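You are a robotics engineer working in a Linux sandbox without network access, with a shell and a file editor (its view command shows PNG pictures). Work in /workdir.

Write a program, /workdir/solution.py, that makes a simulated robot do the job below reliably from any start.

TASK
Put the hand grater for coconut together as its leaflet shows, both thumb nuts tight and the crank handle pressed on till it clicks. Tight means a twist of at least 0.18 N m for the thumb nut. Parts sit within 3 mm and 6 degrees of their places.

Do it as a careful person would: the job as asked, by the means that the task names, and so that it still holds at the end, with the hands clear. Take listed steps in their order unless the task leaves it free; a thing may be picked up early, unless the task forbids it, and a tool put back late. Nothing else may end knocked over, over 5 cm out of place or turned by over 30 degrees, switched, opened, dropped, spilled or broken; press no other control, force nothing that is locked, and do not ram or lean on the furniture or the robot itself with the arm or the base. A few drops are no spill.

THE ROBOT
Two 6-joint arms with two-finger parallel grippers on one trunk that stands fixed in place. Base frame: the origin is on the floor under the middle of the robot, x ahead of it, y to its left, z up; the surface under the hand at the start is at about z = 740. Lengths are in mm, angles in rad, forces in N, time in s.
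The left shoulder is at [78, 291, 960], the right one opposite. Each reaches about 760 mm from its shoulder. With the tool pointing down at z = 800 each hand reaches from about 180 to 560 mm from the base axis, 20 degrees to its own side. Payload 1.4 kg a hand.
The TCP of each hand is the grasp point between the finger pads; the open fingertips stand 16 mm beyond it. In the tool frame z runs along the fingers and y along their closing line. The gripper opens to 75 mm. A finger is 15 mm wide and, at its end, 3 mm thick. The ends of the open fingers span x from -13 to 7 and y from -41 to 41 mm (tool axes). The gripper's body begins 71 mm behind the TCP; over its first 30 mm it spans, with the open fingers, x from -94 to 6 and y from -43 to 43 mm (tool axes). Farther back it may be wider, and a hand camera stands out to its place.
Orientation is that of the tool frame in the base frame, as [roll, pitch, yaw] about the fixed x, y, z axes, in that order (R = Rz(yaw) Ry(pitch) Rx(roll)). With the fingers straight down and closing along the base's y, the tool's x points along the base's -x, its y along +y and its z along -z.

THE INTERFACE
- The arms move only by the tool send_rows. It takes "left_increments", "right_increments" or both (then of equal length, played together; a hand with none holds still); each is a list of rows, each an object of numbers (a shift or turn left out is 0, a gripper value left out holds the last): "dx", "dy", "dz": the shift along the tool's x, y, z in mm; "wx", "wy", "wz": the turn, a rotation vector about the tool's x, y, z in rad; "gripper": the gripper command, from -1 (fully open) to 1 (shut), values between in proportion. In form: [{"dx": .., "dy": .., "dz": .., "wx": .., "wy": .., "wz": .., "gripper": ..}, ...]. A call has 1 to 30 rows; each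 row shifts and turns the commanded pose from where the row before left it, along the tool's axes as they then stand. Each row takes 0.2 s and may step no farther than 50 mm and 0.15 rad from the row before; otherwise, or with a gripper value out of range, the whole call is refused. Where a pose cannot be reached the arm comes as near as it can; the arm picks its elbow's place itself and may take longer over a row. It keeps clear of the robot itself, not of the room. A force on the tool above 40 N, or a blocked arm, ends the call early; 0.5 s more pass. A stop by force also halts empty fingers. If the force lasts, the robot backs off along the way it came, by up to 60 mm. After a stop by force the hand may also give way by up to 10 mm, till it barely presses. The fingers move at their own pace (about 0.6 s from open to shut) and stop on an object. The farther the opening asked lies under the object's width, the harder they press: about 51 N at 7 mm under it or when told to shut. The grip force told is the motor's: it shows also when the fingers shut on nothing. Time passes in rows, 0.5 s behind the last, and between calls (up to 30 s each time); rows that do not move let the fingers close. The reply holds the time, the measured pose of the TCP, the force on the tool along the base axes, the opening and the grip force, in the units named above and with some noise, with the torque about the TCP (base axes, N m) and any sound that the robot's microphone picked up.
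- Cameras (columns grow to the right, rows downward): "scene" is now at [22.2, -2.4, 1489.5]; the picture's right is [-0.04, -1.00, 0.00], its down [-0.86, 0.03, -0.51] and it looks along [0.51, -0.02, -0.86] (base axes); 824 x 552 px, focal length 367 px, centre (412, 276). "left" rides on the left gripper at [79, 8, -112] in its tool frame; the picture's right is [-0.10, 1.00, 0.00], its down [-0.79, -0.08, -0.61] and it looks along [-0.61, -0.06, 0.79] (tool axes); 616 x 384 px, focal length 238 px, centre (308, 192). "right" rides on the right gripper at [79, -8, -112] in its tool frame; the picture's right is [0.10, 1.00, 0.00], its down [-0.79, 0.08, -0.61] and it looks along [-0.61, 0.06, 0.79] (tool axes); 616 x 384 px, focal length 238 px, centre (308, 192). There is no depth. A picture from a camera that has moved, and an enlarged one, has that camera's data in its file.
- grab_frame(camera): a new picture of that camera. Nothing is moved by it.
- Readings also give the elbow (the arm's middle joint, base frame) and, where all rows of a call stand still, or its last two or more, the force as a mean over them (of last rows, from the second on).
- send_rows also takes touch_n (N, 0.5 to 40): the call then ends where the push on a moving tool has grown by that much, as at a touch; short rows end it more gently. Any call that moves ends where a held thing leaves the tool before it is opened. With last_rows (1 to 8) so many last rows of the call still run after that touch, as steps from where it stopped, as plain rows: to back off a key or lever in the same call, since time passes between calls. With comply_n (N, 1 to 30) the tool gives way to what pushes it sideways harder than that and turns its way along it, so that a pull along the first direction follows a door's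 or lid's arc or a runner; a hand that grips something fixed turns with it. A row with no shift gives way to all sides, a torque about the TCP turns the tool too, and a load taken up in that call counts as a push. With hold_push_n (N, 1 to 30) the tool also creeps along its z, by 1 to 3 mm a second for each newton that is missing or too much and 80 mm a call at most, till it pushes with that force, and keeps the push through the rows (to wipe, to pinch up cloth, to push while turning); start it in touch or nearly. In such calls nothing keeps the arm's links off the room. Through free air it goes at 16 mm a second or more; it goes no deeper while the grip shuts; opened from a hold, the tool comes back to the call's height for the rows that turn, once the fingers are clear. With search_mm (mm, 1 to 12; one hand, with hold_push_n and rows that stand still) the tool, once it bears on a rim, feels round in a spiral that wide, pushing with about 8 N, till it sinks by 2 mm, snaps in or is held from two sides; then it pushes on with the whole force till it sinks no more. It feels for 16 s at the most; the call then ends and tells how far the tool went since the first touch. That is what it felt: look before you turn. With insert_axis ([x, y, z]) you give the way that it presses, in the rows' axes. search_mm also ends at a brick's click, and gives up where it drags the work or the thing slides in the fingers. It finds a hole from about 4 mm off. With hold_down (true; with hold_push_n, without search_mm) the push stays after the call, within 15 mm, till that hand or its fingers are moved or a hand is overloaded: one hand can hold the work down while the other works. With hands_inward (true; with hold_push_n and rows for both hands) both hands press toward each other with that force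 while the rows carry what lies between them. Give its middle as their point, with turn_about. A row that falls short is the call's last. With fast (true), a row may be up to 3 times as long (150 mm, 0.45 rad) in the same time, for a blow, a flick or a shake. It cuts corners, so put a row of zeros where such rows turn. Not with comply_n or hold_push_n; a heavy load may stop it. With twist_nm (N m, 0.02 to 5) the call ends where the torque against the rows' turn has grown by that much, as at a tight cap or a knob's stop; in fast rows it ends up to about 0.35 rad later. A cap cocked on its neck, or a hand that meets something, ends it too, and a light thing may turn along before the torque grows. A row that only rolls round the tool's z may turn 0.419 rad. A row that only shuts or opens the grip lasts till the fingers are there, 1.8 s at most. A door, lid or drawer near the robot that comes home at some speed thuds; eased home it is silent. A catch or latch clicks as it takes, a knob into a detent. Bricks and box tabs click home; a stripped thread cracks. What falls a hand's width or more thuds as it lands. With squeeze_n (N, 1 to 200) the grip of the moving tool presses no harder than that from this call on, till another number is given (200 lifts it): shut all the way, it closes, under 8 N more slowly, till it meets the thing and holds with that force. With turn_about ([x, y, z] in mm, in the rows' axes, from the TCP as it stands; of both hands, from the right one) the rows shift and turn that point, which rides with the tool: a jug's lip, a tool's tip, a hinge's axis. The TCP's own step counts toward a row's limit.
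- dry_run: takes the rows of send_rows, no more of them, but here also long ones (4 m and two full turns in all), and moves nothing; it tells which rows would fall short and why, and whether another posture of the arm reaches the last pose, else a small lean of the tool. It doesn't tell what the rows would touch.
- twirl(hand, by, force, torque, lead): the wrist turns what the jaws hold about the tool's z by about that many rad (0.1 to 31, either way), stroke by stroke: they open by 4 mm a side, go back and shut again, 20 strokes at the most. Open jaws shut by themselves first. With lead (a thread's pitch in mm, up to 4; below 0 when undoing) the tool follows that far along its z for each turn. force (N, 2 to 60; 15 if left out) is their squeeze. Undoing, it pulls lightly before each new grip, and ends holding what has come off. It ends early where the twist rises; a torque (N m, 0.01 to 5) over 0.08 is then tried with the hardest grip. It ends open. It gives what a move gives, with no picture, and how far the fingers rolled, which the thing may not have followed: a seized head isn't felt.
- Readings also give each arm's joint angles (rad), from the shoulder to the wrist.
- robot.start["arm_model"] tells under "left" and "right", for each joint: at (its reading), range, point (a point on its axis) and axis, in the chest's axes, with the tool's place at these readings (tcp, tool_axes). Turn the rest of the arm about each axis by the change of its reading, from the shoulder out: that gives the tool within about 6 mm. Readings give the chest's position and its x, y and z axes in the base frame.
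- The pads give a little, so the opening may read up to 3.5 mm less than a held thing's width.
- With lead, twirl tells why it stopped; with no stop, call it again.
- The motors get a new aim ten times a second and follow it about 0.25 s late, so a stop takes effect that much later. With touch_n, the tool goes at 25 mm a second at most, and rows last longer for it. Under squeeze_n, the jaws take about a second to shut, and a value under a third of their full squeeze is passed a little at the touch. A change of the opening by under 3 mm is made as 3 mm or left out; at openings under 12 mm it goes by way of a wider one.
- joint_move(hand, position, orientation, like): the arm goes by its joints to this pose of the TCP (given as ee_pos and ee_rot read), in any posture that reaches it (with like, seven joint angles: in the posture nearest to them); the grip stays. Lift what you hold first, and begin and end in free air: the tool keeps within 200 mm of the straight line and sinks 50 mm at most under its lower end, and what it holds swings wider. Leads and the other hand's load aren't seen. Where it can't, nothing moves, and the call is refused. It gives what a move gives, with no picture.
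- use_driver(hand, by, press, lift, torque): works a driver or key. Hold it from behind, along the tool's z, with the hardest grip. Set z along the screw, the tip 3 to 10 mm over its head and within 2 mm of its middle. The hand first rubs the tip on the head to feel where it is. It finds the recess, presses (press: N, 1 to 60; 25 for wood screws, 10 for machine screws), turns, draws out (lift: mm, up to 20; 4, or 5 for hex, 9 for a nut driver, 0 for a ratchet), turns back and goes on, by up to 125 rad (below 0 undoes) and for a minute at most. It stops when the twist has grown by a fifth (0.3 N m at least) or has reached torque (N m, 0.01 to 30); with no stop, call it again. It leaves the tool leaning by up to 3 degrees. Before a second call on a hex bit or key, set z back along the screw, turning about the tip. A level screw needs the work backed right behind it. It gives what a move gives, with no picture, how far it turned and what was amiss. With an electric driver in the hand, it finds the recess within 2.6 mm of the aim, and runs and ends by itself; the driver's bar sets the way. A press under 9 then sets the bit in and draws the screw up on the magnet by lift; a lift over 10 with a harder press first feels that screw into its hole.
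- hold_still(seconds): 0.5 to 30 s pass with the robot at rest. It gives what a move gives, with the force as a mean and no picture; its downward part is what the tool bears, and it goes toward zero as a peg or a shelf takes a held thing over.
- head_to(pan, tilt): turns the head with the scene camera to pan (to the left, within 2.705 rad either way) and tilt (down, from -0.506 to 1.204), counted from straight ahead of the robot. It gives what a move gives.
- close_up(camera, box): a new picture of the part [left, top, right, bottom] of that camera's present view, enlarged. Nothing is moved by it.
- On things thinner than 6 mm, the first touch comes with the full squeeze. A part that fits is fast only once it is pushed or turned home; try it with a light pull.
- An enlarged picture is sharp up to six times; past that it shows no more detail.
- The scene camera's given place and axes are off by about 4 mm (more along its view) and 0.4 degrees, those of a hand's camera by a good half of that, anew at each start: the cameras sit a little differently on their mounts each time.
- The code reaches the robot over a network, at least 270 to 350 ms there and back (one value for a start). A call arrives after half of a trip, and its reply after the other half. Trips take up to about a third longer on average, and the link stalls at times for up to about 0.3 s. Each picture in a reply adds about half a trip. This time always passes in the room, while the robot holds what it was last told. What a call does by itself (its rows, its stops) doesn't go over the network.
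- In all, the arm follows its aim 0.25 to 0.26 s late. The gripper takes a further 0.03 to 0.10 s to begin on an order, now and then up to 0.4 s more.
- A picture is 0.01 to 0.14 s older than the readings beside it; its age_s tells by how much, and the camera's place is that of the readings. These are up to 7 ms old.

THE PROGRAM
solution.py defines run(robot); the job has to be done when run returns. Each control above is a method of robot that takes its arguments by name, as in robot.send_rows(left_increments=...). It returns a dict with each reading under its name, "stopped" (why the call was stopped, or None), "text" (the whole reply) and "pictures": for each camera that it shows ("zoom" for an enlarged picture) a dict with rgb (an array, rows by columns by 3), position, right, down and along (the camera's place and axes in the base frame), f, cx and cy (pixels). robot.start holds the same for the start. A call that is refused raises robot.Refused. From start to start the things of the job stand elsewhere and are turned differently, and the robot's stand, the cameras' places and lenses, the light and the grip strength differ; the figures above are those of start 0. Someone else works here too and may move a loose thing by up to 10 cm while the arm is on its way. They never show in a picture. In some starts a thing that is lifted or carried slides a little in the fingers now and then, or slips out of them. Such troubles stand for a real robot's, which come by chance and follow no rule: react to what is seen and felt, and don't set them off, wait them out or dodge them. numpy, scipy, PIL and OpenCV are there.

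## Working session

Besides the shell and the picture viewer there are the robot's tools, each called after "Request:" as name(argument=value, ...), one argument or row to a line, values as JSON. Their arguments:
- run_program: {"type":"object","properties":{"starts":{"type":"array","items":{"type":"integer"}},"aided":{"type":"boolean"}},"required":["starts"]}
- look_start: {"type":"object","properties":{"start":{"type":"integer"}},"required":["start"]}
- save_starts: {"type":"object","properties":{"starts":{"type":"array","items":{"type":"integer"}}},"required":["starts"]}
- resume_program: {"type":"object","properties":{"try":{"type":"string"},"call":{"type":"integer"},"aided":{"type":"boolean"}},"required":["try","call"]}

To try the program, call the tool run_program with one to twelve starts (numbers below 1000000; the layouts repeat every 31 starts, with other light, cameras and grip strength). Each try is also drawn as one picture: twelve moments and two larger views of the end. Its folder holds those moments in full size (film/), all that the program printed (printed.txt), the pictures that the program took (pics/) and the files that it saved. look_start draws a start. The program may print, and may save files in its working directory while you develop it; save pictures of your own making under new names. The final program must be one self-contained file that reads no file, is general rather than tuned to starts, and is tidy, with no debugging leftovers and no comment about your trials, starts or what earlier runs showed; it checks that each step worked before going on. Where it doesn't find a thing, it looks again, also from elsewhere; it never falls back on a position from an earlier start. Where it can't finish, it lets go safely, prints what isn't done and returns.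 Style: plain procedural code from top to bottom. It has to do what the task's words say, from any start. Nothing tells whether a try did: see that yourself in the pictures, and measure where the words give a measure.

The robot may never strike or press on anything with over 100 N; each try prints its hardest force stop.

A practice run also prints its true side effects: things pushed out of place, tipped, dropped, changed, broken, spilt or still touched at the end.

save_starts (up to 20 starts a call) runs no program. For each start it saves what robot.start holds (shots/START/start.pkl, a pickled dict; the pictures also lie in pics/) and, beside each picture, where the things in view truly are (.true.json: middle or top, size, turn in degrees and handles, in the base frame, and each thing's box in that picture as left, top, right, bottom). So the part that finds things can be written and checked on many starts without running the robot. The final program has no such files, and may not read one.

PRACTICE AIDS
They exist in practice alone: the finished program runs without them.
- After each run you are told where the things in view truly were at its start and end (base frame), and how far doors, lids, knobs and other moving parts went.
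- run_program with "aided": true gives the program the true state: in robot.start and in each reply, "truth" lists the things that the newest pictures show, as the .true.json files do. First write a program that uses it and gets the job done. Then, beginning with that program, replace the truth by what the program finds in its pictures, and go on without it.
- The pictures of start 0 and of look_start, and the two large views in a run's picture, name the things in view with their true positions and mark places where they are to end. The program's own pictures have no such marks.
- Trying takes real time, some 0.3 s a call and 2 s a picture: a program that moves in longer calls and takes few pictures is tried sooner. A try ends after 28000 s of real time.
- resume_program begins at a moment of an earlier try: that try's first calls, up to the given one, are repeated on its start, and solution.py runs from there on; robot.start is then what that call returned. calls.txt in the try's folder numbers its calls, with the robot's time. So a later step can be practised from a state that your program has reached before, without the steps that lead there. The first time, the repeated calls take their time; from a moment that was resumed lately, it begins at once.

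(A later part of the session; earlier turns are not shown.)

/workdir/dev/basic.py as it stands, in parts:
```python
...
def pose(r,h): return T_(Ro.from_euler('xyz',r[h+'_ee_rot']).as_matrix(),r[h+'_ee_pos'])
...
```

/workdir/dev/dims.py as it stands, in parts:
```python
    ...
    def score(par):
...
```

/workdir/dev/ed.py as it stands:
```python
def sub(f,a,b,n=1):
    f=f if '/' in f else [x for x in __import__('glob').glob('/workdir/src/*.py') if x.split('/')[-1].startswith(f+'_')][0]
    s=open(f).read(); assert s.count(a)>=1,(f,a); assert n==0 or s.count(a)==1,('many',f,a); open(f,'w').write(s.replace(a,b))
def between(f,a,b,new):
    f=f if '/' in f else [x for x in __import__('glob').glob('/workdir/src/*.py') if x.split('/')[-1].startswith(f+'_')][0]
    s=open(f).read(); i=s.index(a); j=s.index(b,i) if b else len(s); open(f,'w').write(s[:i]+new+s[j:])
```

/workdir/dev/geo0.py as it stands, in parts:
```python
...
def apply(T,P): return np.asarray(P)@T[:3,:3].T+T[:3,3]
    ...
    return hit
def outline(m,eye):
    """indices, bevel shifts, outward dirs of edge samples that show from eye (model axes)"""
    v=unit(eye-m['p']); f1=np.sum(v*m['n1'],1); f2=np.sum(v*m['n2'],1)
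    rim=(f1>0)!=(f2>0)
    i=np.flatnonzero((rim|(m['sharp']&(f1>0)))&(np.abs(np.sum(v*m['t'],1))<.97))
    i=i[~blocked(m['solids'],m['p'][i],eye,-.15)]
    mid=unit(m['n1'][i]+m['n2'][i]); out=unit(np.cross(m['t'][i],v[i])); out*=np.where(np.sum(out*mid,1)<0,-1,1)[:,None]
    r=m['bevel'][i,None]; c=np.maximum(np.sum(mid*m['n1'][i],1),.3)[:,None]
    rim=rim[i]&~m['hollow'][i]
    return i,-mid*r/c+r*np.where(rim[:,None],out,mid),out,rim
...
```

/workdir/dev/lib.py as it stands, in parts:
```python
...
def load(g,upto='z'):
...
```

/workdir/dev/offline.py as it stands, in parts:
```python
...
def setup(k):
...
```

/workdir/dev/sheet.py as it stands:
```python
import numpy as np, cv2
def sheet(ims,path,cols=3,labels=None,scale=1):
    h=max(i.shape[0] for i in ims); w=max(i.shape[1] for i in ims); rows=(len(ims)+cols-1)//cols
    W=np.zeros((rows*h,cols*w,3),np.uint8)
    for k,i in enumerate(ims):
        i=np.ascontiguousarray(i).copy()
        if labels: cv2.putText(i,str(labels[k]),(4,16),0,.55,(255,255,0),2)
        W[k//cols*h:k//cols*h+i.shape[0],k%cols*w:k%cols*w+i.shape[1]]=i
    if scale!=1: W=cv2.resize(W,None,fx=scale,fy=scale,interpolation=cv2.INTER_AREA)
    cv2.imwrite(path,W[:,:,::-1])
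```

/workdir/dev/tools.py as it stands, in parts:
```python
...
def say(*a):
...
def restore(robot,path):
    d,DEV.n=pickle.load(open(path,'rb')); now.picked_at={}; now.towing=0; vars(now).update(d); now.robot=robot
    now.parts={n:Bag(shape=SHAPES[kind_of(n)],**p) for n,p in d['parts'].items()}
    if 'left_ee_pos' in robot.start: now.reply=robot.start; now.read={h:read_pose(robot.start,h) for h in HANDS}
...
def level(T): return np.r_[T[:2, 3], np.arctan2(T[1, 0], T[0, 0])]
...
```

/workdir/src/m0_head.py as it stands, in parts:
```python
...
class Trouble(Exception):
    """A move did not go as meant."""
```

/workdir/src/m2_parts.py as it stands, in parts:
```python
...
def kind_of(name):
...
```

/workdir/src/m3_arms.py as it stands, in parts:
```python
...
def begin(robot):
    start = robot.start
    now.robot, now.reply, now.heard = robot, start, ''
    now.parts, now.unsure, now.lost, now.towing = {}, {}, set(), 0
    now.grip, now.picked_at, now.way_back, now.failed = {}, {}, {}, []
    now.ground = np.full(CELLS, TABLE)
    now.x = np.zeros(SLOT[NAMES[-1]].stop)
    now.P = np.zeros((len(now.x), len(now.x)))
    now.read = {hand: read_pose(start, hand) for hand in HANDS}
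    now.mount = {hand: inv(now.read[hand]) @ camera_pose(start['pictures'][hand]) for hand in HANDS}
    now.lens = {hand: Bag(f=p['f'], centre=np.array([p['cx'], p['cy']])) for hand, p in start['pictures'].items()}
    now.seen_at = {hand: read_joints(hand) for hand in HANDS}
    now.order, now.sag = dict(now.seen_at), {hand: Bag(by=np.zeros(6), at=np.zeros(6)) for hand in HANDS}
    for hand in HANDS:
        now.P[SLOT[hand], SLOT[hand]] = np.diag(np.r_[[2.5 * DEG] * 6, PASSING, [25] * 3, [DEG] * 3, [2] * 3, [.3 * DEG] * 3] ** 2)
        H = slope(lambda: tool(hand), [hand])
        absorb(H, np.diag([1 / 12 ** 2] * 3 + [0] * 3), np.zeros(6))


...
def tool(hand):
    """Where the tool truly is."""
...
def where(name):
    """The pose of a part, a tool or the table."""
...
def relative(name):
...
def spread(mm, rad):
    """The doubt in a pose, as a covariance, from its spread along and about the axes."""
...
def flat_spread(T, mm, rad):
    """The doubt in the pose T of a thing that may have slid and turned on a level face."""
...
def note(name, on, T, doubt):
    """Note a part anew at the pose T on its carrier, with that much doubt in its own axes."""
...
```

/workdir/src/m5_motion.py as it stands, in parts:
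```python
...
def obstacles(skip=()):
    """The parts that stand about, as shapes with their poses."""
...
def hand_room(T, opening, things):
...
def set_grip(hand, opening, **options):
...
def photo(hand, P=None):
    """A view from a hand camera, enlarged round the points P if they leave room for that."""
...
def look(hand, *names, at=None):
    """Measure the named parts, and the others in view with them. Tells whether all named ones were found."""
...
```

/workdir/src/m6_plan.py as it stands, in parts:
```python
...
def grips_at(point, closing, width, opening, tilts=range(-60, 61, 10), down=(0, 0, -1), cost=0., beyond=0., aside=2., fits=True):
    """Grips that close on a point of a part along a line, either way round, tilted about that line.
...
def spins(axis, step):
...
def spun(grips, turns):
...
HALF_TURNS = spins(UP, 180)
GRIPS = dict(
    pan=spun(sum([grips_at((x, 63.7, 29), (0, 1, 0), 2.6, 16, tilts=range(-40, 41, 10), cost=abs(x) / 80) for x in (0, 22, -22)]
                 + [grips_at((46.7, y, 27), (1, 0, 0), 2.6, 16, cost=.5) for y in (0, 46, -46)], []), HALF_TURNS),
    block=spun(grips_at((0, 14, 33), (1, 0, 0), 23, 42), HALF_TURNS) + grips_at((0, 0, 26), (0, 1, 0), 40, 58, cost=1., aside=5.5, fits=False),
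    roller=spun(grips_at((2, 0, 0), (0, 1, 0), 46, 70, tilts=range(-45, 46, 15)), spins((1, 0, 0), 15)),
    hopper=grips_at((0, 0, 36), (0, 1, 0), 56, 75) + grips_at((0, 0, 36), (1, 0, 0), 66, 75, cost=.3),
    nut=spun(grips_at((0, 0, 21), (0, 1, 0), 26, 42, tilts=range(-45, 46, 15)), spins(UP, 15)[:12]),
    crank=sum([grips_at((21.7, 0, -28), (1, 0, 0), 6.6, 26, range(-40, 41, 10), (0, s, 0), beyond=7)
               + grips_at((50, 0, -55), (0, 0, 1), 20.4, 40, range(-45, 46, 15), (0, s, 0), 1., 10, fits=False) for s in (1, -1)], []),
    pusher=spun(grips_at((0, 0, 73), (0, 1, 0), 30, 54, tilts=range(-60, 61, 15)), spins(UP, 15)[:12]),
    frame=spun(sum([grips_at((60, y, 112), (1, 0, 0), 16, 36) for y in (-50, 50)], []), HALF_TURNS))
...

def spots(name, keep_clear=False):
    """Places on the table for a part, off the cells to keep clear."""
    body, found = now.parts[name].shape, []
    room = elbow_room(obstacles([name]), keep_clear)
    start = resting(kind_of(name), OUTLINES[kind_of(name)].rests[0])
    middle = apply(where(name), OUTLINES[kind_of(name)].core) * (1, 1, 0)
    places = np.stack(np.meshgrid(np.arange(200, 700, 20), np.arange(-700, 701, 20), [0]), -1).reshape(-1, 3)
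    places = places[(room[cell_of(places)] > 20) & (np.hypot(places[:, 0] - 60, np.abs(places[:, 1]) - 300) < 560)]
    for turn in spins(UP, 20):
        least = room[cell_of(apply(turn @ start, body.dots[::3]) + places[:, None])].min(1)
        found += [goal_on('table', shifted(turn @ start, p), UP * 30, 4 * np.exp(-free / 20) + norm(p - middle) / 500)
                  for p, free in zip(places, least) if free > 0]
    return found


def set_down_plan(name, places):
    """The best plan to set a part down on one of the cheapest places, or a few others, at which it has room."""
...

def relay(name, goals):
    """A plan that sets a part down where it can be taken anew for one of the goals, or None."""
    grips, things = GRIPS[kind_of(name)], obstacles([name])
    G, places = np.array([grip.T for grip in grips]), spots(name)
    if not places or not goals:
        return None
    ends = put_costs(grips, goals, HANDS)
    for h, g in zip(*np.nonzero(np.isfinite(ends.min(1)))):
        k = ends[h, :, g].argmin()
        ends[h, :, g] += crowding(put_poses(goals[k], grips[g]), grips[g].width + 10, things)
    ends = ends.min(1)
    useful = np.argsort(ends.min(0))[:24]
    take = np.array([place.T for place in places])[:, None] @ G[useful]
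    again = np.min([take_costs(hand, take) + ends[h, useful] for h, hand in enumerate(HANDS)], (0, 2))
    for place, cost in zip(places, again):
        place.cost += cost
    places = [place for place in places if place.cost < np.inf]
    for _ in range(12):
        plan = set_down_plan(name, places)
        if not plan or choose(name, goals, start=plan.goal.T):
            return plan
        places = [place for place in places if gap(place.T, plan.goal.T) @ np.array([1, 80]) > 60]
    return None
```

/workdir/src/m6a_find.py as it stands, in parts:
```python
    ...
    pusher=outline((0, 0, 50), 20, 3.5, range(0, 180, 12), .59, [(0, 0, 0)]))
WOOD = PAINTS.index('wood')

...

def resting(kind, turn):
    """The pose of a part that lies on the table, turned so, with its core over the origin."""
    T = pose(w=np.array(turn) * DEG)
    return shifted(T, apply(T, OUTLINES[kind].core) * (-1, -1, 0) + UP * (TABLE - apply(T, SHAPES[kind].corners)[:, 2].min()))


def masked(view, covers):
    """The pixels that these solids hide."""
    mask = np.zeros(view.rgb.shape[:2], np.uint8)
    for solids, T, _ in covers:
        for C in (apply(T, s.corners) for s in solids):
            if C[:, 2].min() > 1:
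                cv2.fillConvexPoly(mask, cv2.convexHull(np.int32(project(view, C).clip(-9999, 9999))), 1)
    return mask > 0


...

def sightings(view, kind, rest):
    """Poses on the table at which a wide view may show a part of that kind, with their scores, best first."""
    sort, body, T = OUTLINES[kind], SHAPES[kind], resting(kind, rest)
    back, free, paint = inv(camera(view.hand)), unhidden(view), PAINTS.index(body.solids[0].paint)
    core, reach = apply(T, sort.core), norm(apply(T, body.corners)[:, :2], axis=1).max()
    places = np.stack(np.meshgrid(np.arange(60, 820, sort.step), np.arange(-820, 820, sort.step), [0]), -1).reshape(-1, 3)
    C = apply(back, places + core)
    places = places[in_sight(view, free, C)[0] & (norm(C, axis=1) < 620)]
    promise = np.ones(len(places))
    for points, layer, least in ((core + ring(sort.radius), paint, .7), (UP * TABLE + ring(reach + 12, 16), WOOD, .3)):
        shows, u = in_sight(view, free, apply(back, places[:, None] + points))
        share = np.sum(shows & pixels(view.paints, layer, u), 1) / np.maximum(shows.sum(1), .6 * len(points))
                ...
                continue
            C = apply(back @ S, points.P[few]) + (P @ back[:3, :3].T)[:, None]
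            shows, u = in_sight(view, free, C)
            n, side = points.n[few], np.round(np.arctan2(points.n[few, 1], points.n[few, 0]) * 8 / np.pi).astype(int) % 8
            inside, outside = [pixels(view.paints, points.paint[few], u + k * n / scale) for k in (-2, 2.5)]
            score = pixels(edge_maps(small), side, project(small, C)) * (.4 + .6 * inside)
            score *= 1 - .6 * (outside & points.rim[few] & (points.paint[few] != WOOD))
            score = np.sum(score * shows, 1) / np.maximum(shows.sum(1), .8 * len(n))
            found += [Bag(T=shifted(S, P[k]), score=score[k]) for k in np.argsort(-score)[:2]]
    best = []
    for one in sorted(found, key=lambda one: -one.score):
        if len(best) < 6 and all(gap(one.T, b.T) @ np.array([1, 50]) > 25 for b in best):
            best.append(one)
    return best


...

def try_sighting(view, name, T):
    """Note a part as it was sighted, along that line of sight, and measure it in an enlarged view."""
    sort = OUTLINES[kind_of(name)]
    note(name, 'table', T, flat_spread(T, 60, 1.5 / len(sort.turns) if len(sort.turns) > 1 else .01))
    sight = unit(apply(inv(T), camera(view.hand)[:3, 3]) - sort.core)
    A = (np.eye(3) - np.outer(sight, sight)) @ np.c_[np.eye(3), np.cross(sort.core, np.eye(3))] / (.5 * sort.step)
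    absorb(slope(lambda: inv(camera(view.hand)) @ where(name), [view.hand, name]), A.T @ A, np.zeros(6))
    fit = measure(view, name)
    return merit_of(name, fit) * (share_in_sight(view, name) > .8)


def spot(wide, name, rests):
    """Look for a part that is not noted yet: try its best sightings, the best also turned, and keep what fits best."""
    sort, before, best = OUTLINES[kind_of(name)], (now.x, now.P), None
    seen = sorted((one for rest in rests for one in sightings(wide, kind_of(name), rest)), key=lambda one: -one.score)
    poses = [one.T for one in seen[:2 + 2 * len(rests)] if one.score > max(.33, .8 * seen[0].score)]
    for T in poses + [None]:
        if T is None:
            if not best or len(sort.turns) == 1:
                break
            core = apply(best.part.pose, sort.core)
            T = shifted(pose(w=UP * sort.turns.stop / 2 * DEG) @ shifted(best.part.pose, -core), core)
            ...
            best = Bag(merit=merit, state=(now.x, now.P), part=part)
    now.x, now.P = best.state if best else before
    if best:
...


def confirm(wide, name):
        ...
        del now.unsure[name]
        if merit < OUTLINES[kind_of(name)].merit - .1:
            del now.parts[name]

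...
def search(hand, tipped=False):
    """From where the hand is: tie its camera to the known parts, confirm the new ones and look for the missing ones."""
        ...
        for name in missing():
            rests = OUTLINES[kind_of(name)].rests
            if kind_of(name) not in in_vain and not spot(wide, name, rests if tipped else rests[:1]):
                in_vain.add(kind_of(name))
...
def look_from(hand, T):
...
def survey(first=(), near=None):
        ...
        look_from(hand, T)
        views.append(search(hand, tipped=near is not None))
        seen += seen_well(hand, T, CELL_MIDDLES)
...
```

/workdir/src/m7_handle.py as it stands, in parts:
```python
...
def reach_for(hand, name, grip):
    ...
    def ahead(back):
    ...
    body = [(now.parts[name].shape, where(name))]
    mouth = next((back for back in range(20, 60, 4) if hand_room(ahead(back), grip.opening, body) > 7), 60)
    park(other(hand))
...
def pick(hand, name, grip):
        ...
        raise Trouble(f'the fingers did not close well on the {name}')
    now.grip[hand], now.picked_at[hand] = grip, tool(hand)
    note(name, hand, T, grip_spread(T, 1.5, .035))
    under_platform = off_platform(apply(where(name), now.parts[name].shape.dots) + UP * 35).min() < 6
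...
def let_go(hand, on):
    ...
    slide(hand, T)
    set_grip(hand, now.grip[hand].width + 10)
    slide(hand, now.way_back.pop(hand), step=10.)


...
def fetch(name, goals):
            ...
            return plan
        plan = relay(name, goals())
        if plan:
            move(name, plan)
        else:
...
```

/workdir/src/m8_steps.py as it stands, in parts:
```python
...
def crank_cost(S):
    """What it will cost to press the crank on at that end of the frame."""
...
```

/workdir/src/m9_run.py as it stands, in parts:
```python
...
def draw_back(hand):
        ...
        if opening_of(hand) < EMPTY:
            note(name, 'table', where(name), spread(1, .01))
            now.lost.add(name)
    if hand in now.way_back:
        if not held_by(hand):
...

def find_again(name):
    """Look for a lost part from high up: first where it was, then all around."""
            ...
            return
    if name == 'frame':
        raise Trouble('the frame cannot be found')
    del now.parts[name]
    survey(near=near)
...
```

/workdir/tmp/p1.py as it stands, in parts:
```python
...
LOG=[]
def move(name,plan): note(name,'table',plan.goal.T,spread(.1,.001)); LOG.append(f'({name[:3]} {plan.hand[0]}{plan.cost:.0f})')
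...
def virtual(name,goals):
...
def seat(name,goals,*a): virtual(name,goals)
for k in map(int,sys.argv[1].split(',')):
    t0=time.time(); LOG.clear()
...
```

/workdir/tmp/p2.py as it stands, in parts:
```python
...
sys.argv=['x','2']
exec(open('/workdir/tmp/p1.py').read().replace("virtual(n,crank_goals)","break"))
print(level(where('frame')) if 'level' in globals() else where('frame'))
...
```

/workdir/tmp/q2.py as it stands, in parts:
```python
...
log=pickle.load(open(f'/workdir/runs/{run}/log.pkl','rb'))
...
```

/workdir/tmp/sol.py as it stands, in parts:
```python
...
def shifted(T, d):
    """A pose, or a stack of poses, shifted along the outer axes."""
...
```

```bash
cd /workdir && for d in runs/03[2-7]_start*; do [ -f $d/dbg.txt ] && { echo "== $d"; grep -E "TROUBLE" $d/dbg.txt | cut -c1-150 | head -4; }; done 2>/dev/null; grep -l "leaves\|left the\|slip" runs/*/dbg.txt | head -20
```

```text
== runs/032_start0
== runs/033_start0
[90|129] TROUBLE pan the left camera does not find the pan
[236|416] TROUBLE hopper the left arm stopped: stopped in row 3 (left hand): the force on the tool passed its limit at 40 N (the readings are from aft
[289|511] TROUBLE nut 1 the right camera does not find the nut 1
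[292|515] TROUBLE nut 1 no free way for the right hand
== runs/033_start1
[213|374] TROUBLE roller the left arm stopped: stopped in row 3 (left hand): the held thing left the tool; the commanded pose is now the measured one
[287|523] TROUBLE nut 1 the right camera does not find the nut 1
[291|535] TROUBLE nut 1 the right camera does not find the nut 1
[295|548] TROUBLE nut 1 the right camera does not find the nut 1
== runs/033_start12
[86|114] TROUBLE pan the left camera does not find the pan
[132|187] TROUBLE pan the left camera does not find the pan
[221|356] TROUBLE pan the pan cannot be found
== runs/033_start4
[93|145] TROUBLE pan the right arm stopped: stopped in row 8 (right hand): the held thing left the tool; the commanded pose is now the measured one
[227|388] TROUBLE hopper the right camera does not find the hopper
[298|516] TROUBLE nut 1 the right camera does not find the nut 1
[307|528] TROUBLE nut 1 the right camera does not find the nut 1
== runs/034_start4
[308|534] TROUBLE nut 1 the right camera does not find the frame
[320|565] TROUBLE nut 1 the right camera does not find the frame
[332|596] TROUBLE nut 1 the right camera does not find the frame
[344|626] TROUBLE nut 1 the right camera does not find the frame
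== runs/035_start4
[485|958] TROUBLE nut 2 the nut 2 does not go in
[594|1145] TROUBLE nut 2 the nut 2 does not go in
[691|1316] TROUBLE nut 2 the nut 2 does not go in
[792|1490] TROUBLE nut 2 the nut 2 does not go in
== runs/036_start4
[453|964] TROUBLE nut 2 send_rows was refused: row 2 steps farther than a row can; nothing moved
[573|1224] TROUBLE pusher the right camera does not find the pusher
[626|1329] TROUBLE pusher the right camera does not find the pusher
[644|1364] TROUBLE pusher the right camera does not find the pusher
== runs/037_start0
[89|126] TROUBLE pan the left camera does not find the pan
== runs/037_start1
[152|257] TROUBLE block 2 the left camera does not find the block 2
[179|311] TROUBLE block 2 the left camera does not find the block 2
[181|314] TROUBLE block 2 the left arm stopped: stopped in row 1 (left hand): the held thing left the tool; the commanded pose is now the measured one
== runs/037_start12
[245|400] TROUBLE hopper the hopper is not down in its place
[378|750] TROUBLE nut 2 the left camera does not find the nut 2 and frame
[388|776] TROUBLE nut 2 the left camera does not find the nut 2 and frame
[398|802] TROUBLE nut 2 the left camera does not find the nut 2 and frame
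== runs/037_start3
[441|895] TROUBLE nut 2 the right camera does not find the nut 2 and frame
[459|948] TROUBLE nut 2 the fingers did not close well on the nut 2
[464|955] TROUBLE nut 2 the right camera does not find the nut 2
[539|1142] TROUBLE nut 2 the nut 2 cannot be found
== runs/037_start5
[438|873] TROUBLE nut 2 the fingers did not close well on the nut 2
[443|880] TROUBLE nut 2 the right camera does not find the nut 2
[525|1067] TROUBLE nut 2 the nut 2 cannot be found
[594|1211] TROUBLE nut 2 the nut 2 cannot be found
== runs/037_start6
[108|179] TROUBLE block 1 the left camera does not find the block 1
[298|520] TROUBLE hopper the left camera does not find the frame
[307|543] TROUBLE hopper the left camera does not find the frame
[316|566] TROUBLE hopper the left camera does not find the frame
== runs/037_start8
[340|716] TROUBLE nut 2 the fingers did not close well on the nut 2
[345|722] TROUBLE nut 2 the right camera does not find the nut 2
[424|913] TROUBLE nut 2 the nut 2 cannot be found
[487|1054] TROUBLE nut 2 the nut 2 cannot be found
== runs/037_start9
[446|1012] TROUBLE crank the right camera does not find the crank
runs/033_start1/dbg.txt
runs/033_start4/dbg.txt
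runs/037_start1/dbg.txt
```

```bash
cd /workdir && dev/d.sh 37.1 145 40 "." | cut -c1-190 | awk -F'[][|]' '$2<186'; dev/d.sh 37.0 84 12 "." | cut -c1-190
```

```text
[145|248] rows left 1} pos [483. 88.6 852.8] F [0.4 -0.6 -1.1] M [0.01 0.04 -0.02] w 22.7 g 54.9 
[146|249] rows left 1} pos [483. 88.5 852.8] F [0.7 0.5 -0.5] M [0. 0.01 -0.01] w 32.8 g 0.1 
[147|251] rows left 4} pos [472.9 87.2 884.3] F [-1.4 1.3 -1.4] M [-0.02 0.03 -0.05] w 32.8 g 0.0 
[148|251] look left ('block 1', 'frame') ok=True f=351 1.7s corr 0.8mm 0.10deg fra 656/77/99/0.7 hop 189/72/93/0.8 pan 303/68/92/0.8 pus 80/78/96/1.0 blo1 176/79/78/0.4 nut2 54/81/96/1.0
[148|251] seated block 1 [0.42 -0.22 -0.16] [-0.1 -0.51 0.23]
[148|251] CHECKPOINT 148 block 1
[148|251] TRUTH frame [503.0, 27.0, 812.0] -85.0 | pan [0.09 1. 36.] y179 t0 | block [-60.29 -0.75 104.] y0 t0
[148|251] DONE block 1
[148|251] MOVE block 2 left 1.5 [-0. -12.03 33.35 -2.13 -2.13 -0.19] [280. 200. 0.]
[149|255] rows left 10} pos [301.2 118.1 895.2] F [-0.3 -0.5 0.5] M [0. -0.01 -0.01] w 41.8 g 0.1 
[150|255] look left ('block 2',) ok=True f=724 2.6s corr 1.7mm 0.49deg rol 123/81/20/1.2! blo2 196/79/94/1.0
[151|257] rows left 3} pos [299.6 118.8 824.4] F [-1.5 1.4 -0.2] M [0. -0.02 -0.05] w 41.8 g 0.0 
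[152|257] look left ('block 2',) ok=False f=724 1.7s corr 0.6mm 0.10deg blo2 246/33/0/2.1!
[152|257] TROUBLE block 2 the left camera does not find the block 2
[153|259] rows left 1} pos [300.5 119.7 824.5] F [1.4 -0.1 -0.7] M [0.04 -0.02 -0.03] w 41.8 g 0.1 
[154|260] rows left 1} pos [300.4 118.9 824.7] F [0.1 0.2 1.3] M [0.01 0. -0.01] w 55.8 g 0.0 
[155|262] rows left 1} pos [300.6 118.1 824.8] F [0.1 -0.5 0.5] M [0.01 0. -0.01] w 55.8 g 0.0 
[156|266] rows left 19} pos [205.4 456.9 1019.7] F [-1.2 -0.9 -0.7] M [0.01 -0.01 0.] w 55.8 g 0.1 
[157|270] rows right 16} pos [271.3 15.5 1005.9] F [-0.1 0.6 -0.2] M [-0.01 0.04 -0.01] w 0.0 g 37.3 
[158|270] look right ('block 2',) ok=False f=720 2.3s corr 3.4mm 0.59deg fra 72/86/100/0.3 hop 90/75/83/1.7 rol 180/78/66/2.3 blo2 221/14/0/0.7!
[159|275] rows right 16} pos [185.8 -478.1 1021.4] F [-0.1 -0.4 0.9] M [0. 0.02 -0.03] w 0.0 g 37.5 
[160|279] rows left 11} pos [327.4 129.5 1021.7] F [0.3 -0.5 -0.1] M [-0.02 -0.02 -0.01] w 0.0 g 42.7 
[161|279] look left ('block 2',) ok=False f=724 1.7s corr 1.0mm 0.31deg fra 60/74/100/0.2 rol 166/69/57/1.3 blo2 184/33/0/0.6!
[162|286] rows left 30} pos [344.9 39.7 1010.5] F [-0.5 1.1 -0.6] M [0.01 -0.02 0.] w 0.0 g 41.9 
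[163|286] look left () ok=True f=238 3.4s corr 1.3mm 0.10deg fra 145/74/100/0.3 pan 43/61/88/1.2 rol 97/64/89/1.3 pus 144/69/84/0.4 cra 54/76/96/0.4 nut1 24/77/100/0.9 nut2 33/80/100/1.0
[164|286] sighting block 2 0.59 [262.5 195. 1.22]
[165|286] sighting block 2 0 [262.5 195. 2.79]
[165|286] view left missing [] unsure ['block 2']
[166|293] rows left 18} pos [304.8 188.3 1022.8] F [0.9 0. -0.9] M [-0.02 -0.03 0.04] w 0.0 g 42.2 
[167|293] look left () ok=True f=238 2.1s corr 0.7mm 0.40deg fra 149/65/97/0.5 hop 186/76/92/1.3 pan 38/71/87/0.4 rol 83/52/86/1.2! pus 48/71/100/1.3 cra 55/73/100/0.8 blo2 67/74/93/1.0 nut1
[168|293] confirm block 2 0.71
[168|293] view left missing [] unsure []
[168|293] MOVE block 2 left 1.47 [-0. -12.12 33.68 -2.03 -2.03 -0.36] [280. 200. 0.]
[169|297] rows left 5} pos [295.2 189.3 895.2] F [0.3 -0.4 0.6] M [0.01 0. 0.] w 41.6 g 0.0 
[170|297] look left ('block 2',) ok=True f=721 1.6s corr 1.2mm 0.27deg blo2 203/82/100/0.8
[171|299] rows left 3} pos [294.2 189.5 825.6] F [-0.3 -0.5 0.3] M [0.02 0.02 -0.02] w 41.6 g 0.1 
[172|299] look left ('block 2',) ok=True f=720 1.6s corr 0.5mm 0.06deg blo2 184/75/100/0.5
[173|303] rows left 9} pos [285.5 192. 799.8] F [0.4 -0.4 -0.1] M [-0.03 -0.01 0.] w 41.6 g 0.0 
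[174|303] look left ('block 2',) ok=True f=721 2.0s corr 0.6mm 0.06deg blo2 209/74/99/0.9
[174|303] reach 20 [1.99 -1.37 1.35] [0.15 0.95 0.24]
[84|122] rows left 11} pos [419.8 -36.6 789.] F [-0.7 0.3 0.8] M [0.01 0.02 -0.04] w 2.2 g 50.6 
[85|122] look left ('pan', 'frame') ok=True f=305 2.4s corr 1.2mm 0.09deg fra 354/80/100/1.5 pan 281/69/95/0.5 rol 146/82/82/1.0 pus 102/69/91/0.9
[85|122] advance 0 1.5 [-0.76 -0.7 0.07] [-0.48 0.07 0.16]
[86|124] rows left 1} pos [419.6 -36.8 789.5] F [-0.1 0.5 -0.6] M [-0.03 0.02 0.02] w 2.2 g 50.9 
[87|124] rows left 1} pos [419.8 -36.8 789.6] F [0.5 0. -0.2] M [0.05 0.02 0.05] w 12.5 g 0.6 
[88|126] rows left 4} pos [411.8 -35.4 818.] F [0.8 0.1 -2.1] M [0. 0.05 -0.01] w 12.5 g 1.2 
[89|126] look left ('pan', 'frame') ok=False f=305 1.7s corr 2.4mm 0.21deg fra 500/75/93/1.7 pan 198/54/96/4.6! rol 139/78/55/0.7 pus 171/67/96/0.7
[89|126] TROUBLE pan the left camera does not find the pan
[90|133] rows left 26} pos [198.3 492.7 1023.4] F [0.4 0.4 0.2] M [-0.01 0.02 -0.02] w 12.2 g 0.2 
[91|136] rows right 13} pos [388.6 -94.8 1003.1] F [0.4 -0.1 0.] M [0.01 0.03 -0.02] w 0.0 g 34.0 
[92|136] look right ('pan',) ok=True f=662 1.8s corr 1.9mm 0.61deg fra 583/74/95/1.1 pan 530/73/93/1.5 rol 167/77/99/1.1 cra 14/80/71/0.4
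[92|136] nudge right 0.8654276392308318 [0. -8.57 20.04 -1.98 1.98 0.44]
```

```bash
cd /workdir && cat tmp/q2.py; python - <<'EOF'
import pickle
for r in ['037_start3','037_start5','037_start8','037_start12','040_start12','035_start4','033_start0','033_start1']:
    L=pickle.load(open(f'/workdir/runs/{r}/log.pkl','rb')); seen=[]
    for i,e in enumerate(L):
        for t in (e['reply'].get('truth') or []):
            if t['name']=='thumb nut' : seen.append((i,t))
    print(r,[(i,t['centre'],t.get('size')) for i,t in seen[-4:]][-3:])
print(seen[-1][1])
EOF
ls runs/040_start12/pics | sed -n 1,30p
```

```text
import pickle,sys,numpy as np
run,a,b,name=sys.argv[1],int(sys.argv[2]),int(sys.argv[3]),sys.argv[4]
log=pickle.load(open(f'/workdir/runs/{run}/log.pkl','rb'))
last=None
for e in log:
    if a<=e['n']<=b:
        r=e['reply']; hs=[h for h in('left','right') if h+'_increments' in e['args']]
        tt=[(t['centre'],t.get('yaw'),t['tilt']) for t in r.get('truth') or [] if name in t['name']]
        if hs or tt!=last: print(e['n'],e['name'],*[(len(e['args'][h+'_increments']),r[h+'_ee_pos'],r[h+'_gripper_width']) for h in hs],tt if tt!=last else '',(r.get('stopped') or '')[:70],r.get('heard') or '')
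        last=tt
037_start3 [(665, [719.0, -204.0, 753.0], [28.0, 28.0, 28.0]), (666, [719.0, -204.0, 753.0], [28.0, 28.0, 28.0]), (667, [719.0, -204.0, 753.0], [28.0, 28.0, 28.0])]
037_start5 [(736, [625.0, -73.0, 752.0], [28.0, 28.0, 28.0]), (737, [488.0, 65.0, 885.0], [28.0, 28.0, 28.0]), (737, [625.0, -73.0, 752.0], [28.0, 28.0, 28.0])]
037_start8 [(614, [670.0, -45.0, 754.0], [28.0, 28.0, 28.0]), (615, [518.0, 70.0, 885.0], [28.0, 28.0, 28.0]), (615, [670.0, -45.0, 754.0], [28.0, 28.0, 28.0])]
037_start12 [(430, [628.0, 350.0, 891.0], [28.0, 28.0, 28.0]), (431, [518.0, 470.0, 885.0], [28.0, 28.0, 28.0]), (431, [628.0, 350.0, 891.0], [28.0, 28.0, 28.0])]
040_start12 [(370, [464.0, 257.0, 752.0], [28.0, 28.0, 28.0]), (371, [464.0, 257.0, 752.0], [28.0, 28.0, 28.0]), (372, [464.0, 257.0, 752.0], [28.0, 28.0, 28.0])]
035_start4 [(737, [370.0, -256.0, 754.0], [28.0, 28.0, 28.0]), (738, [496.0, -175.0, 885.0], [28.0, 28.0, 28.0]), (738, [370.0, -256.0, 754.0], [28.0, 28.0, 28.0])]
033_start0 [(310, [604.0, -231.0, 754.0], [28.0, 28.0, 28.0]), (311, [505.0, -225.0, 753.0], [28.0, 28.0, 28.0]), (311, [604.0, -231.0, 754.0], [28.0, 28.0, 28.0])]
033_start1 [(306, [389.0, -240.0, 754.0], [28.0, 28.0, 28.0]), (307, [494.0, -138.0, 754.0], [28.0, 28.0, 28.0]), (307, [389.0, -240.0, 754.0], [28.0, 28.0, 28.0])]
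{'name': 'thumb nut', 'centre': [389.0, -240.0, 754.0], 'size': [28.0, 28.0, 28.0], 'yaw': -125.0, 'tilt': 0, 'foot_top_z': [740.0, 768.0]}
241_zoom.json
241_zoom.png
245_zoom.json
245_zoom.png
247_zoom.json
247_zoom.png
249_zoom.json
249_zoom.png
251_zoom.json
251_zoom.png
257_zoom.json
257_zoom.png
259_zoom.json
259_zoom.png
261_left.json
261_left.png
262_zoom.json
262_zoom.png
264_left.json
264_left.png
265_zoom.json
265_zoom.png
268_left.json
268_left.png
269_zoom.json
269_zoom.png
271_left.json
271_left.png
272_zoom.json
272_zoom.png
```

```bash
cd /workdir && python - <<'EOF'
import pickle
for r in ['037_start3','037_start5','037_start8','037_start12','040_start12','033_start0']:
    L=pickle.load(open(f'/workdir/runs/{r}/log.pkl','rb')); seen={}
    for i,e in enumerate(L):
        for t in (e['reply'].get('truth') or []):
            if t['name']=='thumb nut' and t['tilt']>8: seen[(tuple(t['centre']),t['tilt'],tuple(t['foot_top_z']))]=i
    print(r,list(seen.items())[-2:])
import cv2,numpy as np
ims=[cv2.imread(f'/workdir/runs/040_start12/pics/{n}_zoom.png') for n in (245,247,249,251,257,259)]
cv2.imwrite('/workdir/tmp/a.png',np.vstack([np.hstack(ims[:3]),np.hstack(ims[3:])])[::1,::1][:, :])
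EOF
```

```text
037_start3 [(((719.0, -204.0, 753.0), 90, (736.0, 770.0)), 667)]
037_start5 [(((625.0, -73.0, 752.0), 70, (729.0, 775.0)), 737)]
037_start8 [(((670.0, -45.0, 754.0), 180, (740.0, 768.0)), 615)]
037_start12 []
040_start12 [(((464.0, 257.0, 752.0), 69, (731.0, 773.0)), 372)]
033_start0 [(((506.0, -224.0, 753.0), 88, (736.0, 770.0)), 308), (((505.0, -225.0, 753.0), 90, (736.0, 770.0)), 311)]
```

View /workdir/tmp/a.png

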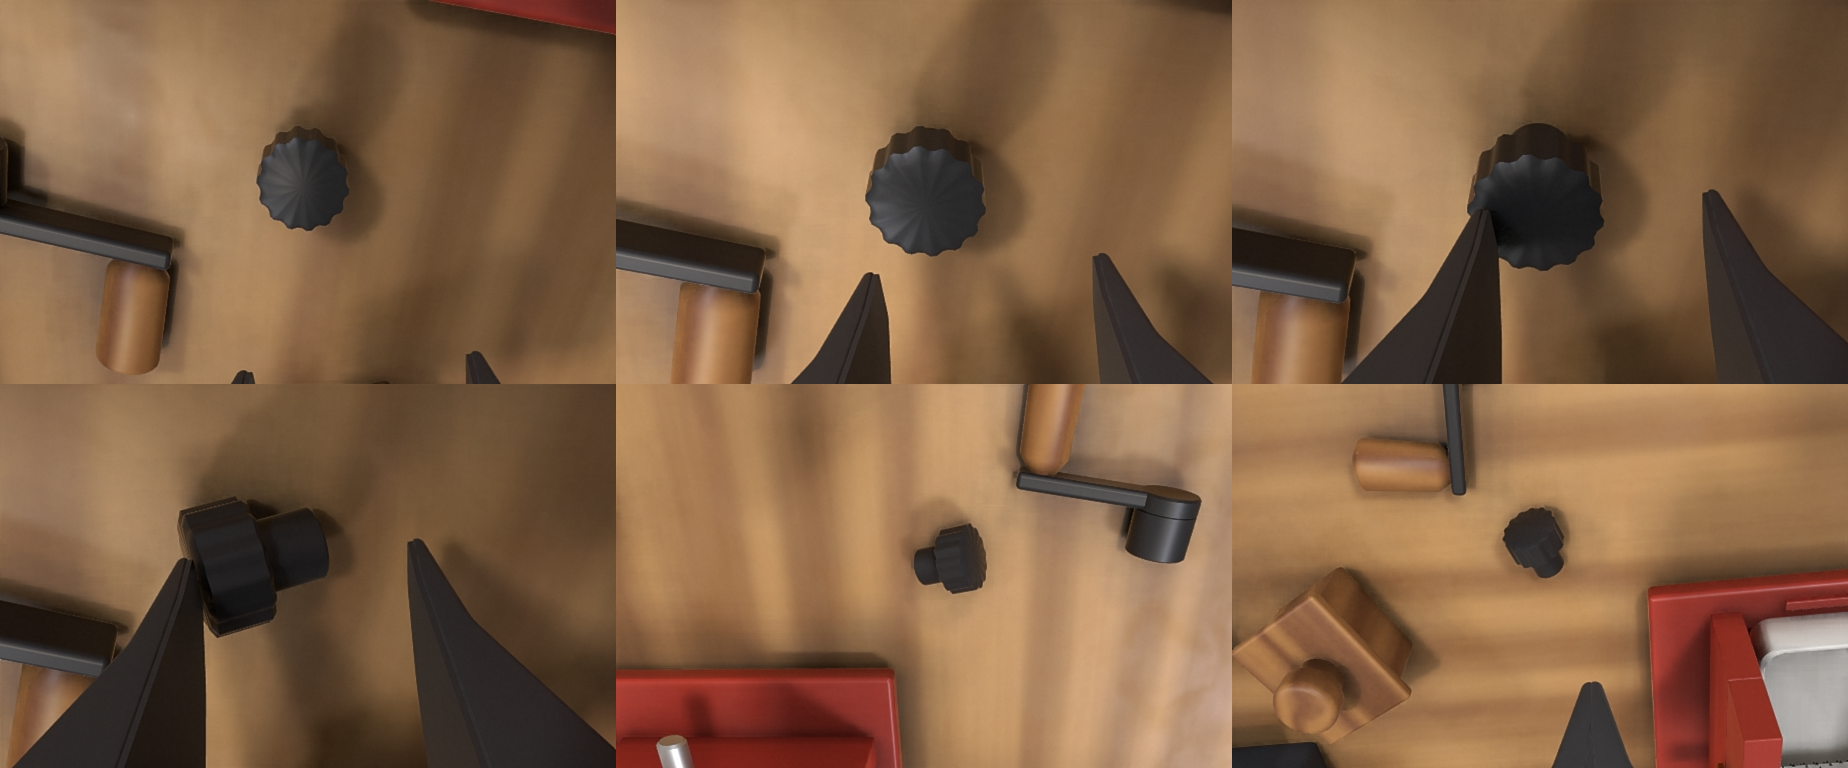

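```bash
cd /workdir && cat > tmp/e1.py <<'EOF'
import sys; sys.path.insert(0,'dev')
from ed import *
between('m6a','def outline(','WOOD = PAINTS','''def outline(core, radius, step, turns, merit, rest=(0, 0, 0)):
    """How a part that lies in one way is searched for: a disc that shows its paint, the steps, and the merit of a find."""
    return Bag(core=np.array(core, float), radius=radius, step=step, turns=turns, merit=merit, rest=np.array(rest) * DEG)


# For each kind, first the way in which it is laid out, then the ways in which it may lie after a slip.
OUTLINES = dict(
    frame=[outline((0, 0, 18), 60, 10., range(0, 180, 6), .6)],
    hopper=[outline((0, 0, 3), 54, 6., range(0, 180, 6), .54)],
    pan=[outline((0, 0, 20), 36, 6., range(0, 180, 6), .61)],
    roller=[outline((0, 0, 0), 14, 4., range(0, 360, 6), .5)],
    crank=[outline((12, 0, 0), 6, 2.5, range(0, 360, 8), .62, (turn, 0, 0)) for turn in (88, -88)],
    block=[outline((0, 0, 18), 9, 2.5, range(0, 180, 10), .54), outline((0, 0, 14), 7, 2.5, range(0, 360, 10), .54, (90, 0, 0)),
           outline((0, 0, 9), 7, 2.5, range(0, 360, 10), .54, (0, 90, 0)), outline((0, 0, 12), 8, 2.5, range(0, 180, 10), .54, (180, 0, 0))],
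    nut=[outline((0, 0, 18), 6, 2.5, range(0, 360, step), .58, (0, turn, 0)) for turn, step in ((0, 360), (69, 15), (90, 15), (180, 360))],
    pusher=[outline((0, 0, 50), 20, 3.5, range(0, 180, 12), .59)]
    + [outline((0, 0, 26), 18, 3.5, range(0, 360, 10), .59, rest) for rest in ((83.6, 0, 0), (0, 81.8, 0))])
''')
between('m6a','def resting(','def masked(','''def resting(kind, sort):
    """The pose of a part that lies on the table in that way, with its core over the origin."""
    T = pose(w=sort.rest)
    return shifted(T, apply(T, sort.core) * (-1, -1, 0) + UP * (TABLE - apply(T, SHAPES[kind].corners)[:, 2].min()))


''')
sub('m6a',"def sightings(view, kind, rest):","def sightings(view, kind, sort):")
sub('m6a',"    sort, body, T = OUTLINES[kind], SHAPES[kind], resting(kind, rest)\n","    body, T = SHAPES[kind], resting(kind, sort)\n")
sub('m6a',"Bag(T=shifted(S, P[k]), score=score[k])","Bag(T=shifted(S, P[k]), score=score[k], sort=sort)")
sub('m6a','''def try_sighting(view, name, T):
    """Note a part as it was sighted, along that line of sight, and measure it in an enlarged view."""
    sort = OUTLINES[kind_of(name)]
''','''def try_sighting(view, name, T, sort):
    """Note a part as it was sighted, along that line of sight, and measure it in an enlarged view."""
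''')
between('m6a','def spot(wide','    now.x, now.P = best.state','''def spot(wide, name, sorts):
    """Look for a part that is not noted yet: try its best sightings, the best also turned, and keep what fits best."""
    before, best = (now.x, now.P), None
    seen = [sightings(wide, kind_of(name), sort)[:4 if len(sorts) == 1 else 2] for sort in sorts]
    least = max([.33] + [.8 * one.score for one in sum(seen, [])])
    for one in [one for one in sum(seen, []) if one.score > least] + [None]:
        if one is None:
            if not best or len(best.sort.turns) == 1:
                break
            core = apply(best.part.pose, best.sort.core)
            one = Bag(T=shifted(pose(w=UP * best.sort.turns.stop / 2 * DEG) @ shifted(best.part.pose, -core), core), sort=best.sort)
        now.x, now.P = before[0].copy(), before[1].copy()
        merit = try_sighting(photo(wide.hand, apply(one.T, SHAPES[kind_of(name)].corners)), name, one.T, one.sort)
        part = now.parts.pop(name)
        say('sighting', name, round(merit, 2), level(one.T), one.sort.rest / DEG)
        if merit > (best.merit if best else one.sort.merit):
            best = Bag(merit=merit, state=(now.x, now.P), part=part, sort=one.sort)
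''')
sub('m6a',"if merit < OUTLINES[kind_of(name)].merit - .1:","if merit < OUTLINES[kind_of(name)][0].merit - .1:")
sub('m6a','''            rests = OUTLINES[kind_of(name)].rests
            if kind_of(name) not in in_vain and not spot(wide, name, rests if tipped else rests[:1]):''','''            sorts = OUTLINES[kind_of(name)]
            if kind_of(name) not in in_vain and not spot(wide, name, sorts if tipped else sorts[:1]):''')
sub('m6a',"search(hand, tipped=near is not None)","search(hand, tipped=near is not None or len(views) > 14)")
# spots / relay
sub('m6','''def spots(name, keep_clear=False):
    """Places on the table for a part, off the cells to keep clear."""
    body, found = now.parts[name].shape, []
''','''def lies_as(name):
    """The way of lying that is nearest to how a part lies, or lay before it was picked up."""
    on = now.parts[name].on
    T = now.picked_at[on] @ relative(name) if on in HANDS else where(name)
    return max(OUTLINES[kind_of(name)], key=lambda sort: rot(sort.rest)[2] @ T[2, :3])


def spots(name, keep_clear=False, sort=None):
    """Places on the table for a part, off the cells to keep clear."""
    body, sort, found = now.parts[name].shape, sort or lies_as(name), []
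''')
sub('m6','''    start = resting(kind_of(name), OUTLINES[kind_of(name)].rests[0])
    middle = apply(where(name), OUTLINES[kind_of(name)].core) * (1, 1, 0)
''','''    start, middle = resting(kind_of(name), sort), apply(where(name), sort.core) * (1, 1, 0)
''')
sub('m6','''def relay(name, goals):
    """A plan that sets a part down where it can be taken anew for one of the goals, or None."""
    grips, things = GRIPS[kind_of(name)], obstacles([name])
    G, places = np.array([grip.T for grip in grips]), spots(name)
''','''def relay(name, goals):
    """A plan that sets a part down where it can be taken anew for one of the goals, or None."""
    grips, things, kind = GRIPS[kind_of(name)], obstacles([name]), kind_of(name)
    G, places = np.array([grip.T for grip in grips]), spots(name, sort=None if kind == 'crank' else OUTLINES[kind][0])
''')
s=open('src/m6_plan.py').read()
s+='''

def turn_over(name):
    """A plan that lays a part which is upside down on its side, or None."""
    sides = [sort for sort in OUTLINES[kind_of(name)] if where(name)[2, 2] < -.9 and abs(rot(sort.rest)[2, 2]) < .1]
    return set_down_plan(name, sum([spots(name, sort=sort) for sort in sides[:1]], []))
'''
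open('src/m6_plan.py','w').write(s)
sub('m6','''    block=spun(grips_at((0, 14, 33), (1, 0, 0), 23, 42), HALF_TURNS) + grips_at((0, 0, 26), (0, 1, 0), 40, 58, cost=1., aside=5.5, fits=False),
''','''    block=spun(grips_at((0, 14, 33), (1, 0, 0), 23, 42)
               + grips_at((0, 12, 11), (1, 0, 0), 23, 42, (-50, -40, 40, 50), UP, 2., fits=False)
               + grips_at((-10, 0, 24), (0, 1, 0), 40, 58, (-55, -45, 45, 55), cost=2., beyond=4, fits=False), HALF_TURNS)
    + grips_at((0, 0, 26), (0, 1, 0), 40, 58, cost=1., aside=5.5, fits=False),
''')
sub('m6','''    nut=spun(grips_at((0, 0, 21), (0, 1, 0), 26, 42, tilts=range(-45, 46, 15)), spins(UP, 15)[:12]),
''','''    nut=spun(grips_at((0, 0, 21), (0, 1, 0), 26, 42, tilts=range(-45, 46, 15)), spins(UP, 15)[:12])
    + grips_at((0, 0, 21), (0, 1, 0), 26, 42, (-55, -45, -35, 35, 45, 55), cost=2., beyond=9, aside=1., fits=False)
    + spun(grips_at((0, 0, 15.5), (0, 1, 0), 26, 42, (-45, 45), UP, 2., 12.5, 1., False), spins(UP, 30)[:6]),
''')
sub('m7',"        plan = relay(name, goals())\n        if plan:\n            move(name, plan)","        plan = relay(name, goals()) or turn_over(name)\n        if plan:\n            move(name, plan)")
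# mouth and sag
sub('m7',"if hand_room(ahead(back), grip.opening, body) > 7), 60)","if hand_room(ahead(back), max(grip.width - 4, 0), body) > 8), 60)")
sub('m7',"    now.grip[hand], now.picked_at[hand] = grip, tool(hand)\n","    now.grip[hand], now.picked_at[hand], now.bare_sag[hand] = grip, tool(hand), Bag(**vars(now.sag[hand]))\n")
sub('m7',"    set_grip(hand, now.grip[hand].width + 10)\n","    set_grip(hand, now.grip[hand].width + 10)\n    now.sag[hand] = now.bare_sag[hand]\n")
sub('m3',"now.grip, now.picked_at, now.way_back, now.failed = {}, {}, {}, []","now.grip, now.picked_at, now.bare_sag, now.way_back, now.failed = {}, {}, {}, {}, []")
sub('m9',"            note(name, 'table', where(name), spread(1, .01))\n","            note(name, 'table', where(name), spread(1, .01))\n            now.sag[hand] = now.bare_sag[hand]\n")
sub('m9','''    if name == 'frame':
        raise Trouble('the frame cannot be found')
''','''    if name == 'frame':
        return find_frame(places[:6])
''')
sub('m9','def find_again(name):','''def find_frame(places):
    """Look for a frame that has been moved; what is on it has gone along."""
    away = {name: now.parts.pop(name) for name in list(now.parts) if name == 'frame' or now.parts[name].on == 'frame'}
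    try:
        for hand, T in places:
            look_from(hand, T)
            look(hand)
            if spot(now.view, 'frame', OUTLINES['frame']):
                T = min((where('frame') @ S for S in HALF_TURNS), key=lambda T: gap(T, away['frame'].pose)[1])
                now.parts.update(away)
                return note('frame', 'table', T, flat_spread(T, 3, .02))
    finally:
        now.parts = {**away, **now.parts}
    raise Trouble('the frame cannot be found')


def find_again(name):''')
EOF
python tmp/e1.py; sed -i 's/now.picked_at={}; /now.picked_at={}; now.bare_sag={}; /' dev/tools.py; grep -n "OUTLINES\|resting(" src/*.py dev/*.py | cut -c1-150; sed -n 55,64p dev/tools.py
```

```text
src/m6_plan.py:148:    return max(OUTLINES[kind_of(name)], key=lambda sort: rot(sort.rest)[2] @ T[2, :3])
src/m6_plan.py:155:    start, middle = resting(kind_of(name), sort), apply(where(name), sort.core) * (1, 1, 0)
src/m6_plan.py:175:    G, places = np.array([grip.T for grip in grips]), spots(name, sort=None if kind == 'crank' else OUTLINES[kind][0])
src/m6_plan.py:199:    sides = [sort for sort in OUTLINES[kind_of(name)] if where(name)[2, 2] < -.9 and abs(rot(sort.rest)[2, 2]) < .1]
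src/m6a_find.py:9:OUTLINES = dict(
src/m6a_find.py:28:def resting(kind, sort):
src/m6a_find.py:63:    body, T = SHAPES[kind], resting(kind, sort)
src/m6a_find.py:173:        if merit < OUTLINES[kind_of(name)][0].merit - .1:
src/m6a_find.py:178:    return sorted((name for name in NAMES if name not in now.parts), key=lambda name: list(OUTLINES).index(kind_of(name)))
src/m6a_find.py:190:            sorts = OUTLINES[kind_of(name)]
src/m9_run.py:40:            if spot(now.view, 'frame', OUTLINES['frame']):
    d={k:v for k,v in vars(now).items() if k not in('robot','view','fits','reply')}
    d['parts']={n:{k:v for k,v in vars(p).items() if k!='shape'} for n,p in now.parts.items()}
    d['reply']={k:v for k,v in now.reply.items() if k not in('pictures',)}
    pickle.dump((d,DEV.n),open(f'ck{DEV.n}.pkl','wb')); say('CHECKPOINT',DEV.n,tag)
def restore(robot,path):
    d,DEV.n=pickle.load(open(path,'rb')); now.picked_at={}; now.bare_sag={}; now.towing=0; vars(now).update(d); now.robot=robot
    now.parts={n:Bag(shape=SHAPES[kind_of(n)],**p) for n,p in d['parts'].items()}
    if 'left_ee_pos' in robot.start: now.reply=robot.start; now.read={h:read_pose(robot.start,h) for h in HANDS}
def from_truth(things):
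    for n,T in truth_poses(things).items(): note(n,'table',T,flat_spread(T,1,.015) if n not in('crank','roller') else spread(2,.05))
```

```bash
cd /workdir && cat > tmp/p3.py <<'EOF'
import sys
src=open('/workdir/tmp/p1.py').read()
exec(src[:src.index("for k in map")])
def move(name,plan):
    note(name,'table',plan.goal.T,spread(.1,.001)); LOG.append(f'({plan.hand[0]}{plan.cost:.0f} z{plan.goal.T[2,2]:.0f} g{[i for i,g in enumerate(GRIPS[kind_of(name)]) if g is plan.grip][0]})')
for k in map(int,sys.argv[1].split(',')):
  for name,goals in (('nut 1',nut_goals),('block 1',block_goals),('pusher',pusher_goals),('crank',crank_goals)):
    for sort in OUTLINES[kind_of(name)][1:]:
      out=[]
      for yaw in (0,100,200,300):
        setup(k); LOG.clear(); t0=time.time()
        for n,T in (('pan',pose((0,0,18))),('roller',pose((0,0,100))),('hopper',pose((0,0,128)))):
            if name!='block 1' or n=='pan': note(n,'frame',T,spread(.1,.001))
        if name=='crank' and crank_cost(HALF_TURNS[1])<crank_cost(HALF_TURNS[0]): note('roller','frame',HALF_TURNS[1]@pose((0,0,100)),spread(.1,.001))
        p=apply(where(name),OUTLINES[kind_of(name)][0].core)*(1,1,0)
        note(name,'table',shifted(pose(w=UP*yaw*DEG)@resting(kind_of(name),sort),p),spread(.1,.001))
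        virtual(name,goals); out.append(' '.join(LOG)[:60]+' %.0fs'%(time.time()-t0))
      print(k,name,(sort.rest/DEG).round(),' | '.join(out),flush=True)
EOF
(timeout 550 python tmp/p3.py 4 > tmp/o1.txt 2>&1 & timeout 550 python tmp/p3.py 18 > tmp/o2.txt 2>&1; wait; cat tmp/o1.txt tmp/o2.txt)
```

```text
4 nut 1 [ 0. 69.  0.] nu FAIL no grip takes the nut 1 to its place 46s | (l4 z1 g177) nu r0.7/0 3s | nu FAIL no grip takes the nut 1 to its place 48s | (r5 z1 g177) nu r0.7/0 3s
4 nut 1 [ 0. 90.  0.] nu FAIL no grip takes the nut 1 to its place 45s | nu FAIL no grip takes the nut 1 to its place 47s | nu FAIL no grip takes the nut 1 to its place 47s | nu FAIL no grip takes the nut 1 to its place 48s
4 nut 1 [  0. 180.   0.] nu FAIL no grip takes the nut 1 to its place 44s | nu FAIL no grip takes the nut 1 to its place 43s | nu FAIL no grip takes the nut 1 to its place 44s | nu FAIL no grip takes the nut 1 to its place 44s
4 block 1 [90.  0.  0.] bl r2.8 0s | bl FAIL no grip takes the block 1 to its place 29s | bl r2.0 0s | bl FAIL no grip takes the block 1 to its place 28s
18 nut 1 [ 0. 69.  0.] nu FAIL no grip takes the nut 1 to its place 77s | (l4 z1 g177) nu l0.6/0 4s | (l4 z1 g177) nu l0.6/0 4s | (r2 z1 g146) (r4 z1 g169) nu l0.5/0 13s
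18 nut 1 [ 0. 90.  0.] nu FAIL no grip takes the nut 1 to its place 76s | nu FAIL no grip takes the nut 1 to its place 79s | nu FAIL no grip takes the nut 1 to its place 78s | nu FAIL no grip takes the nut 1 to its place 70s
```

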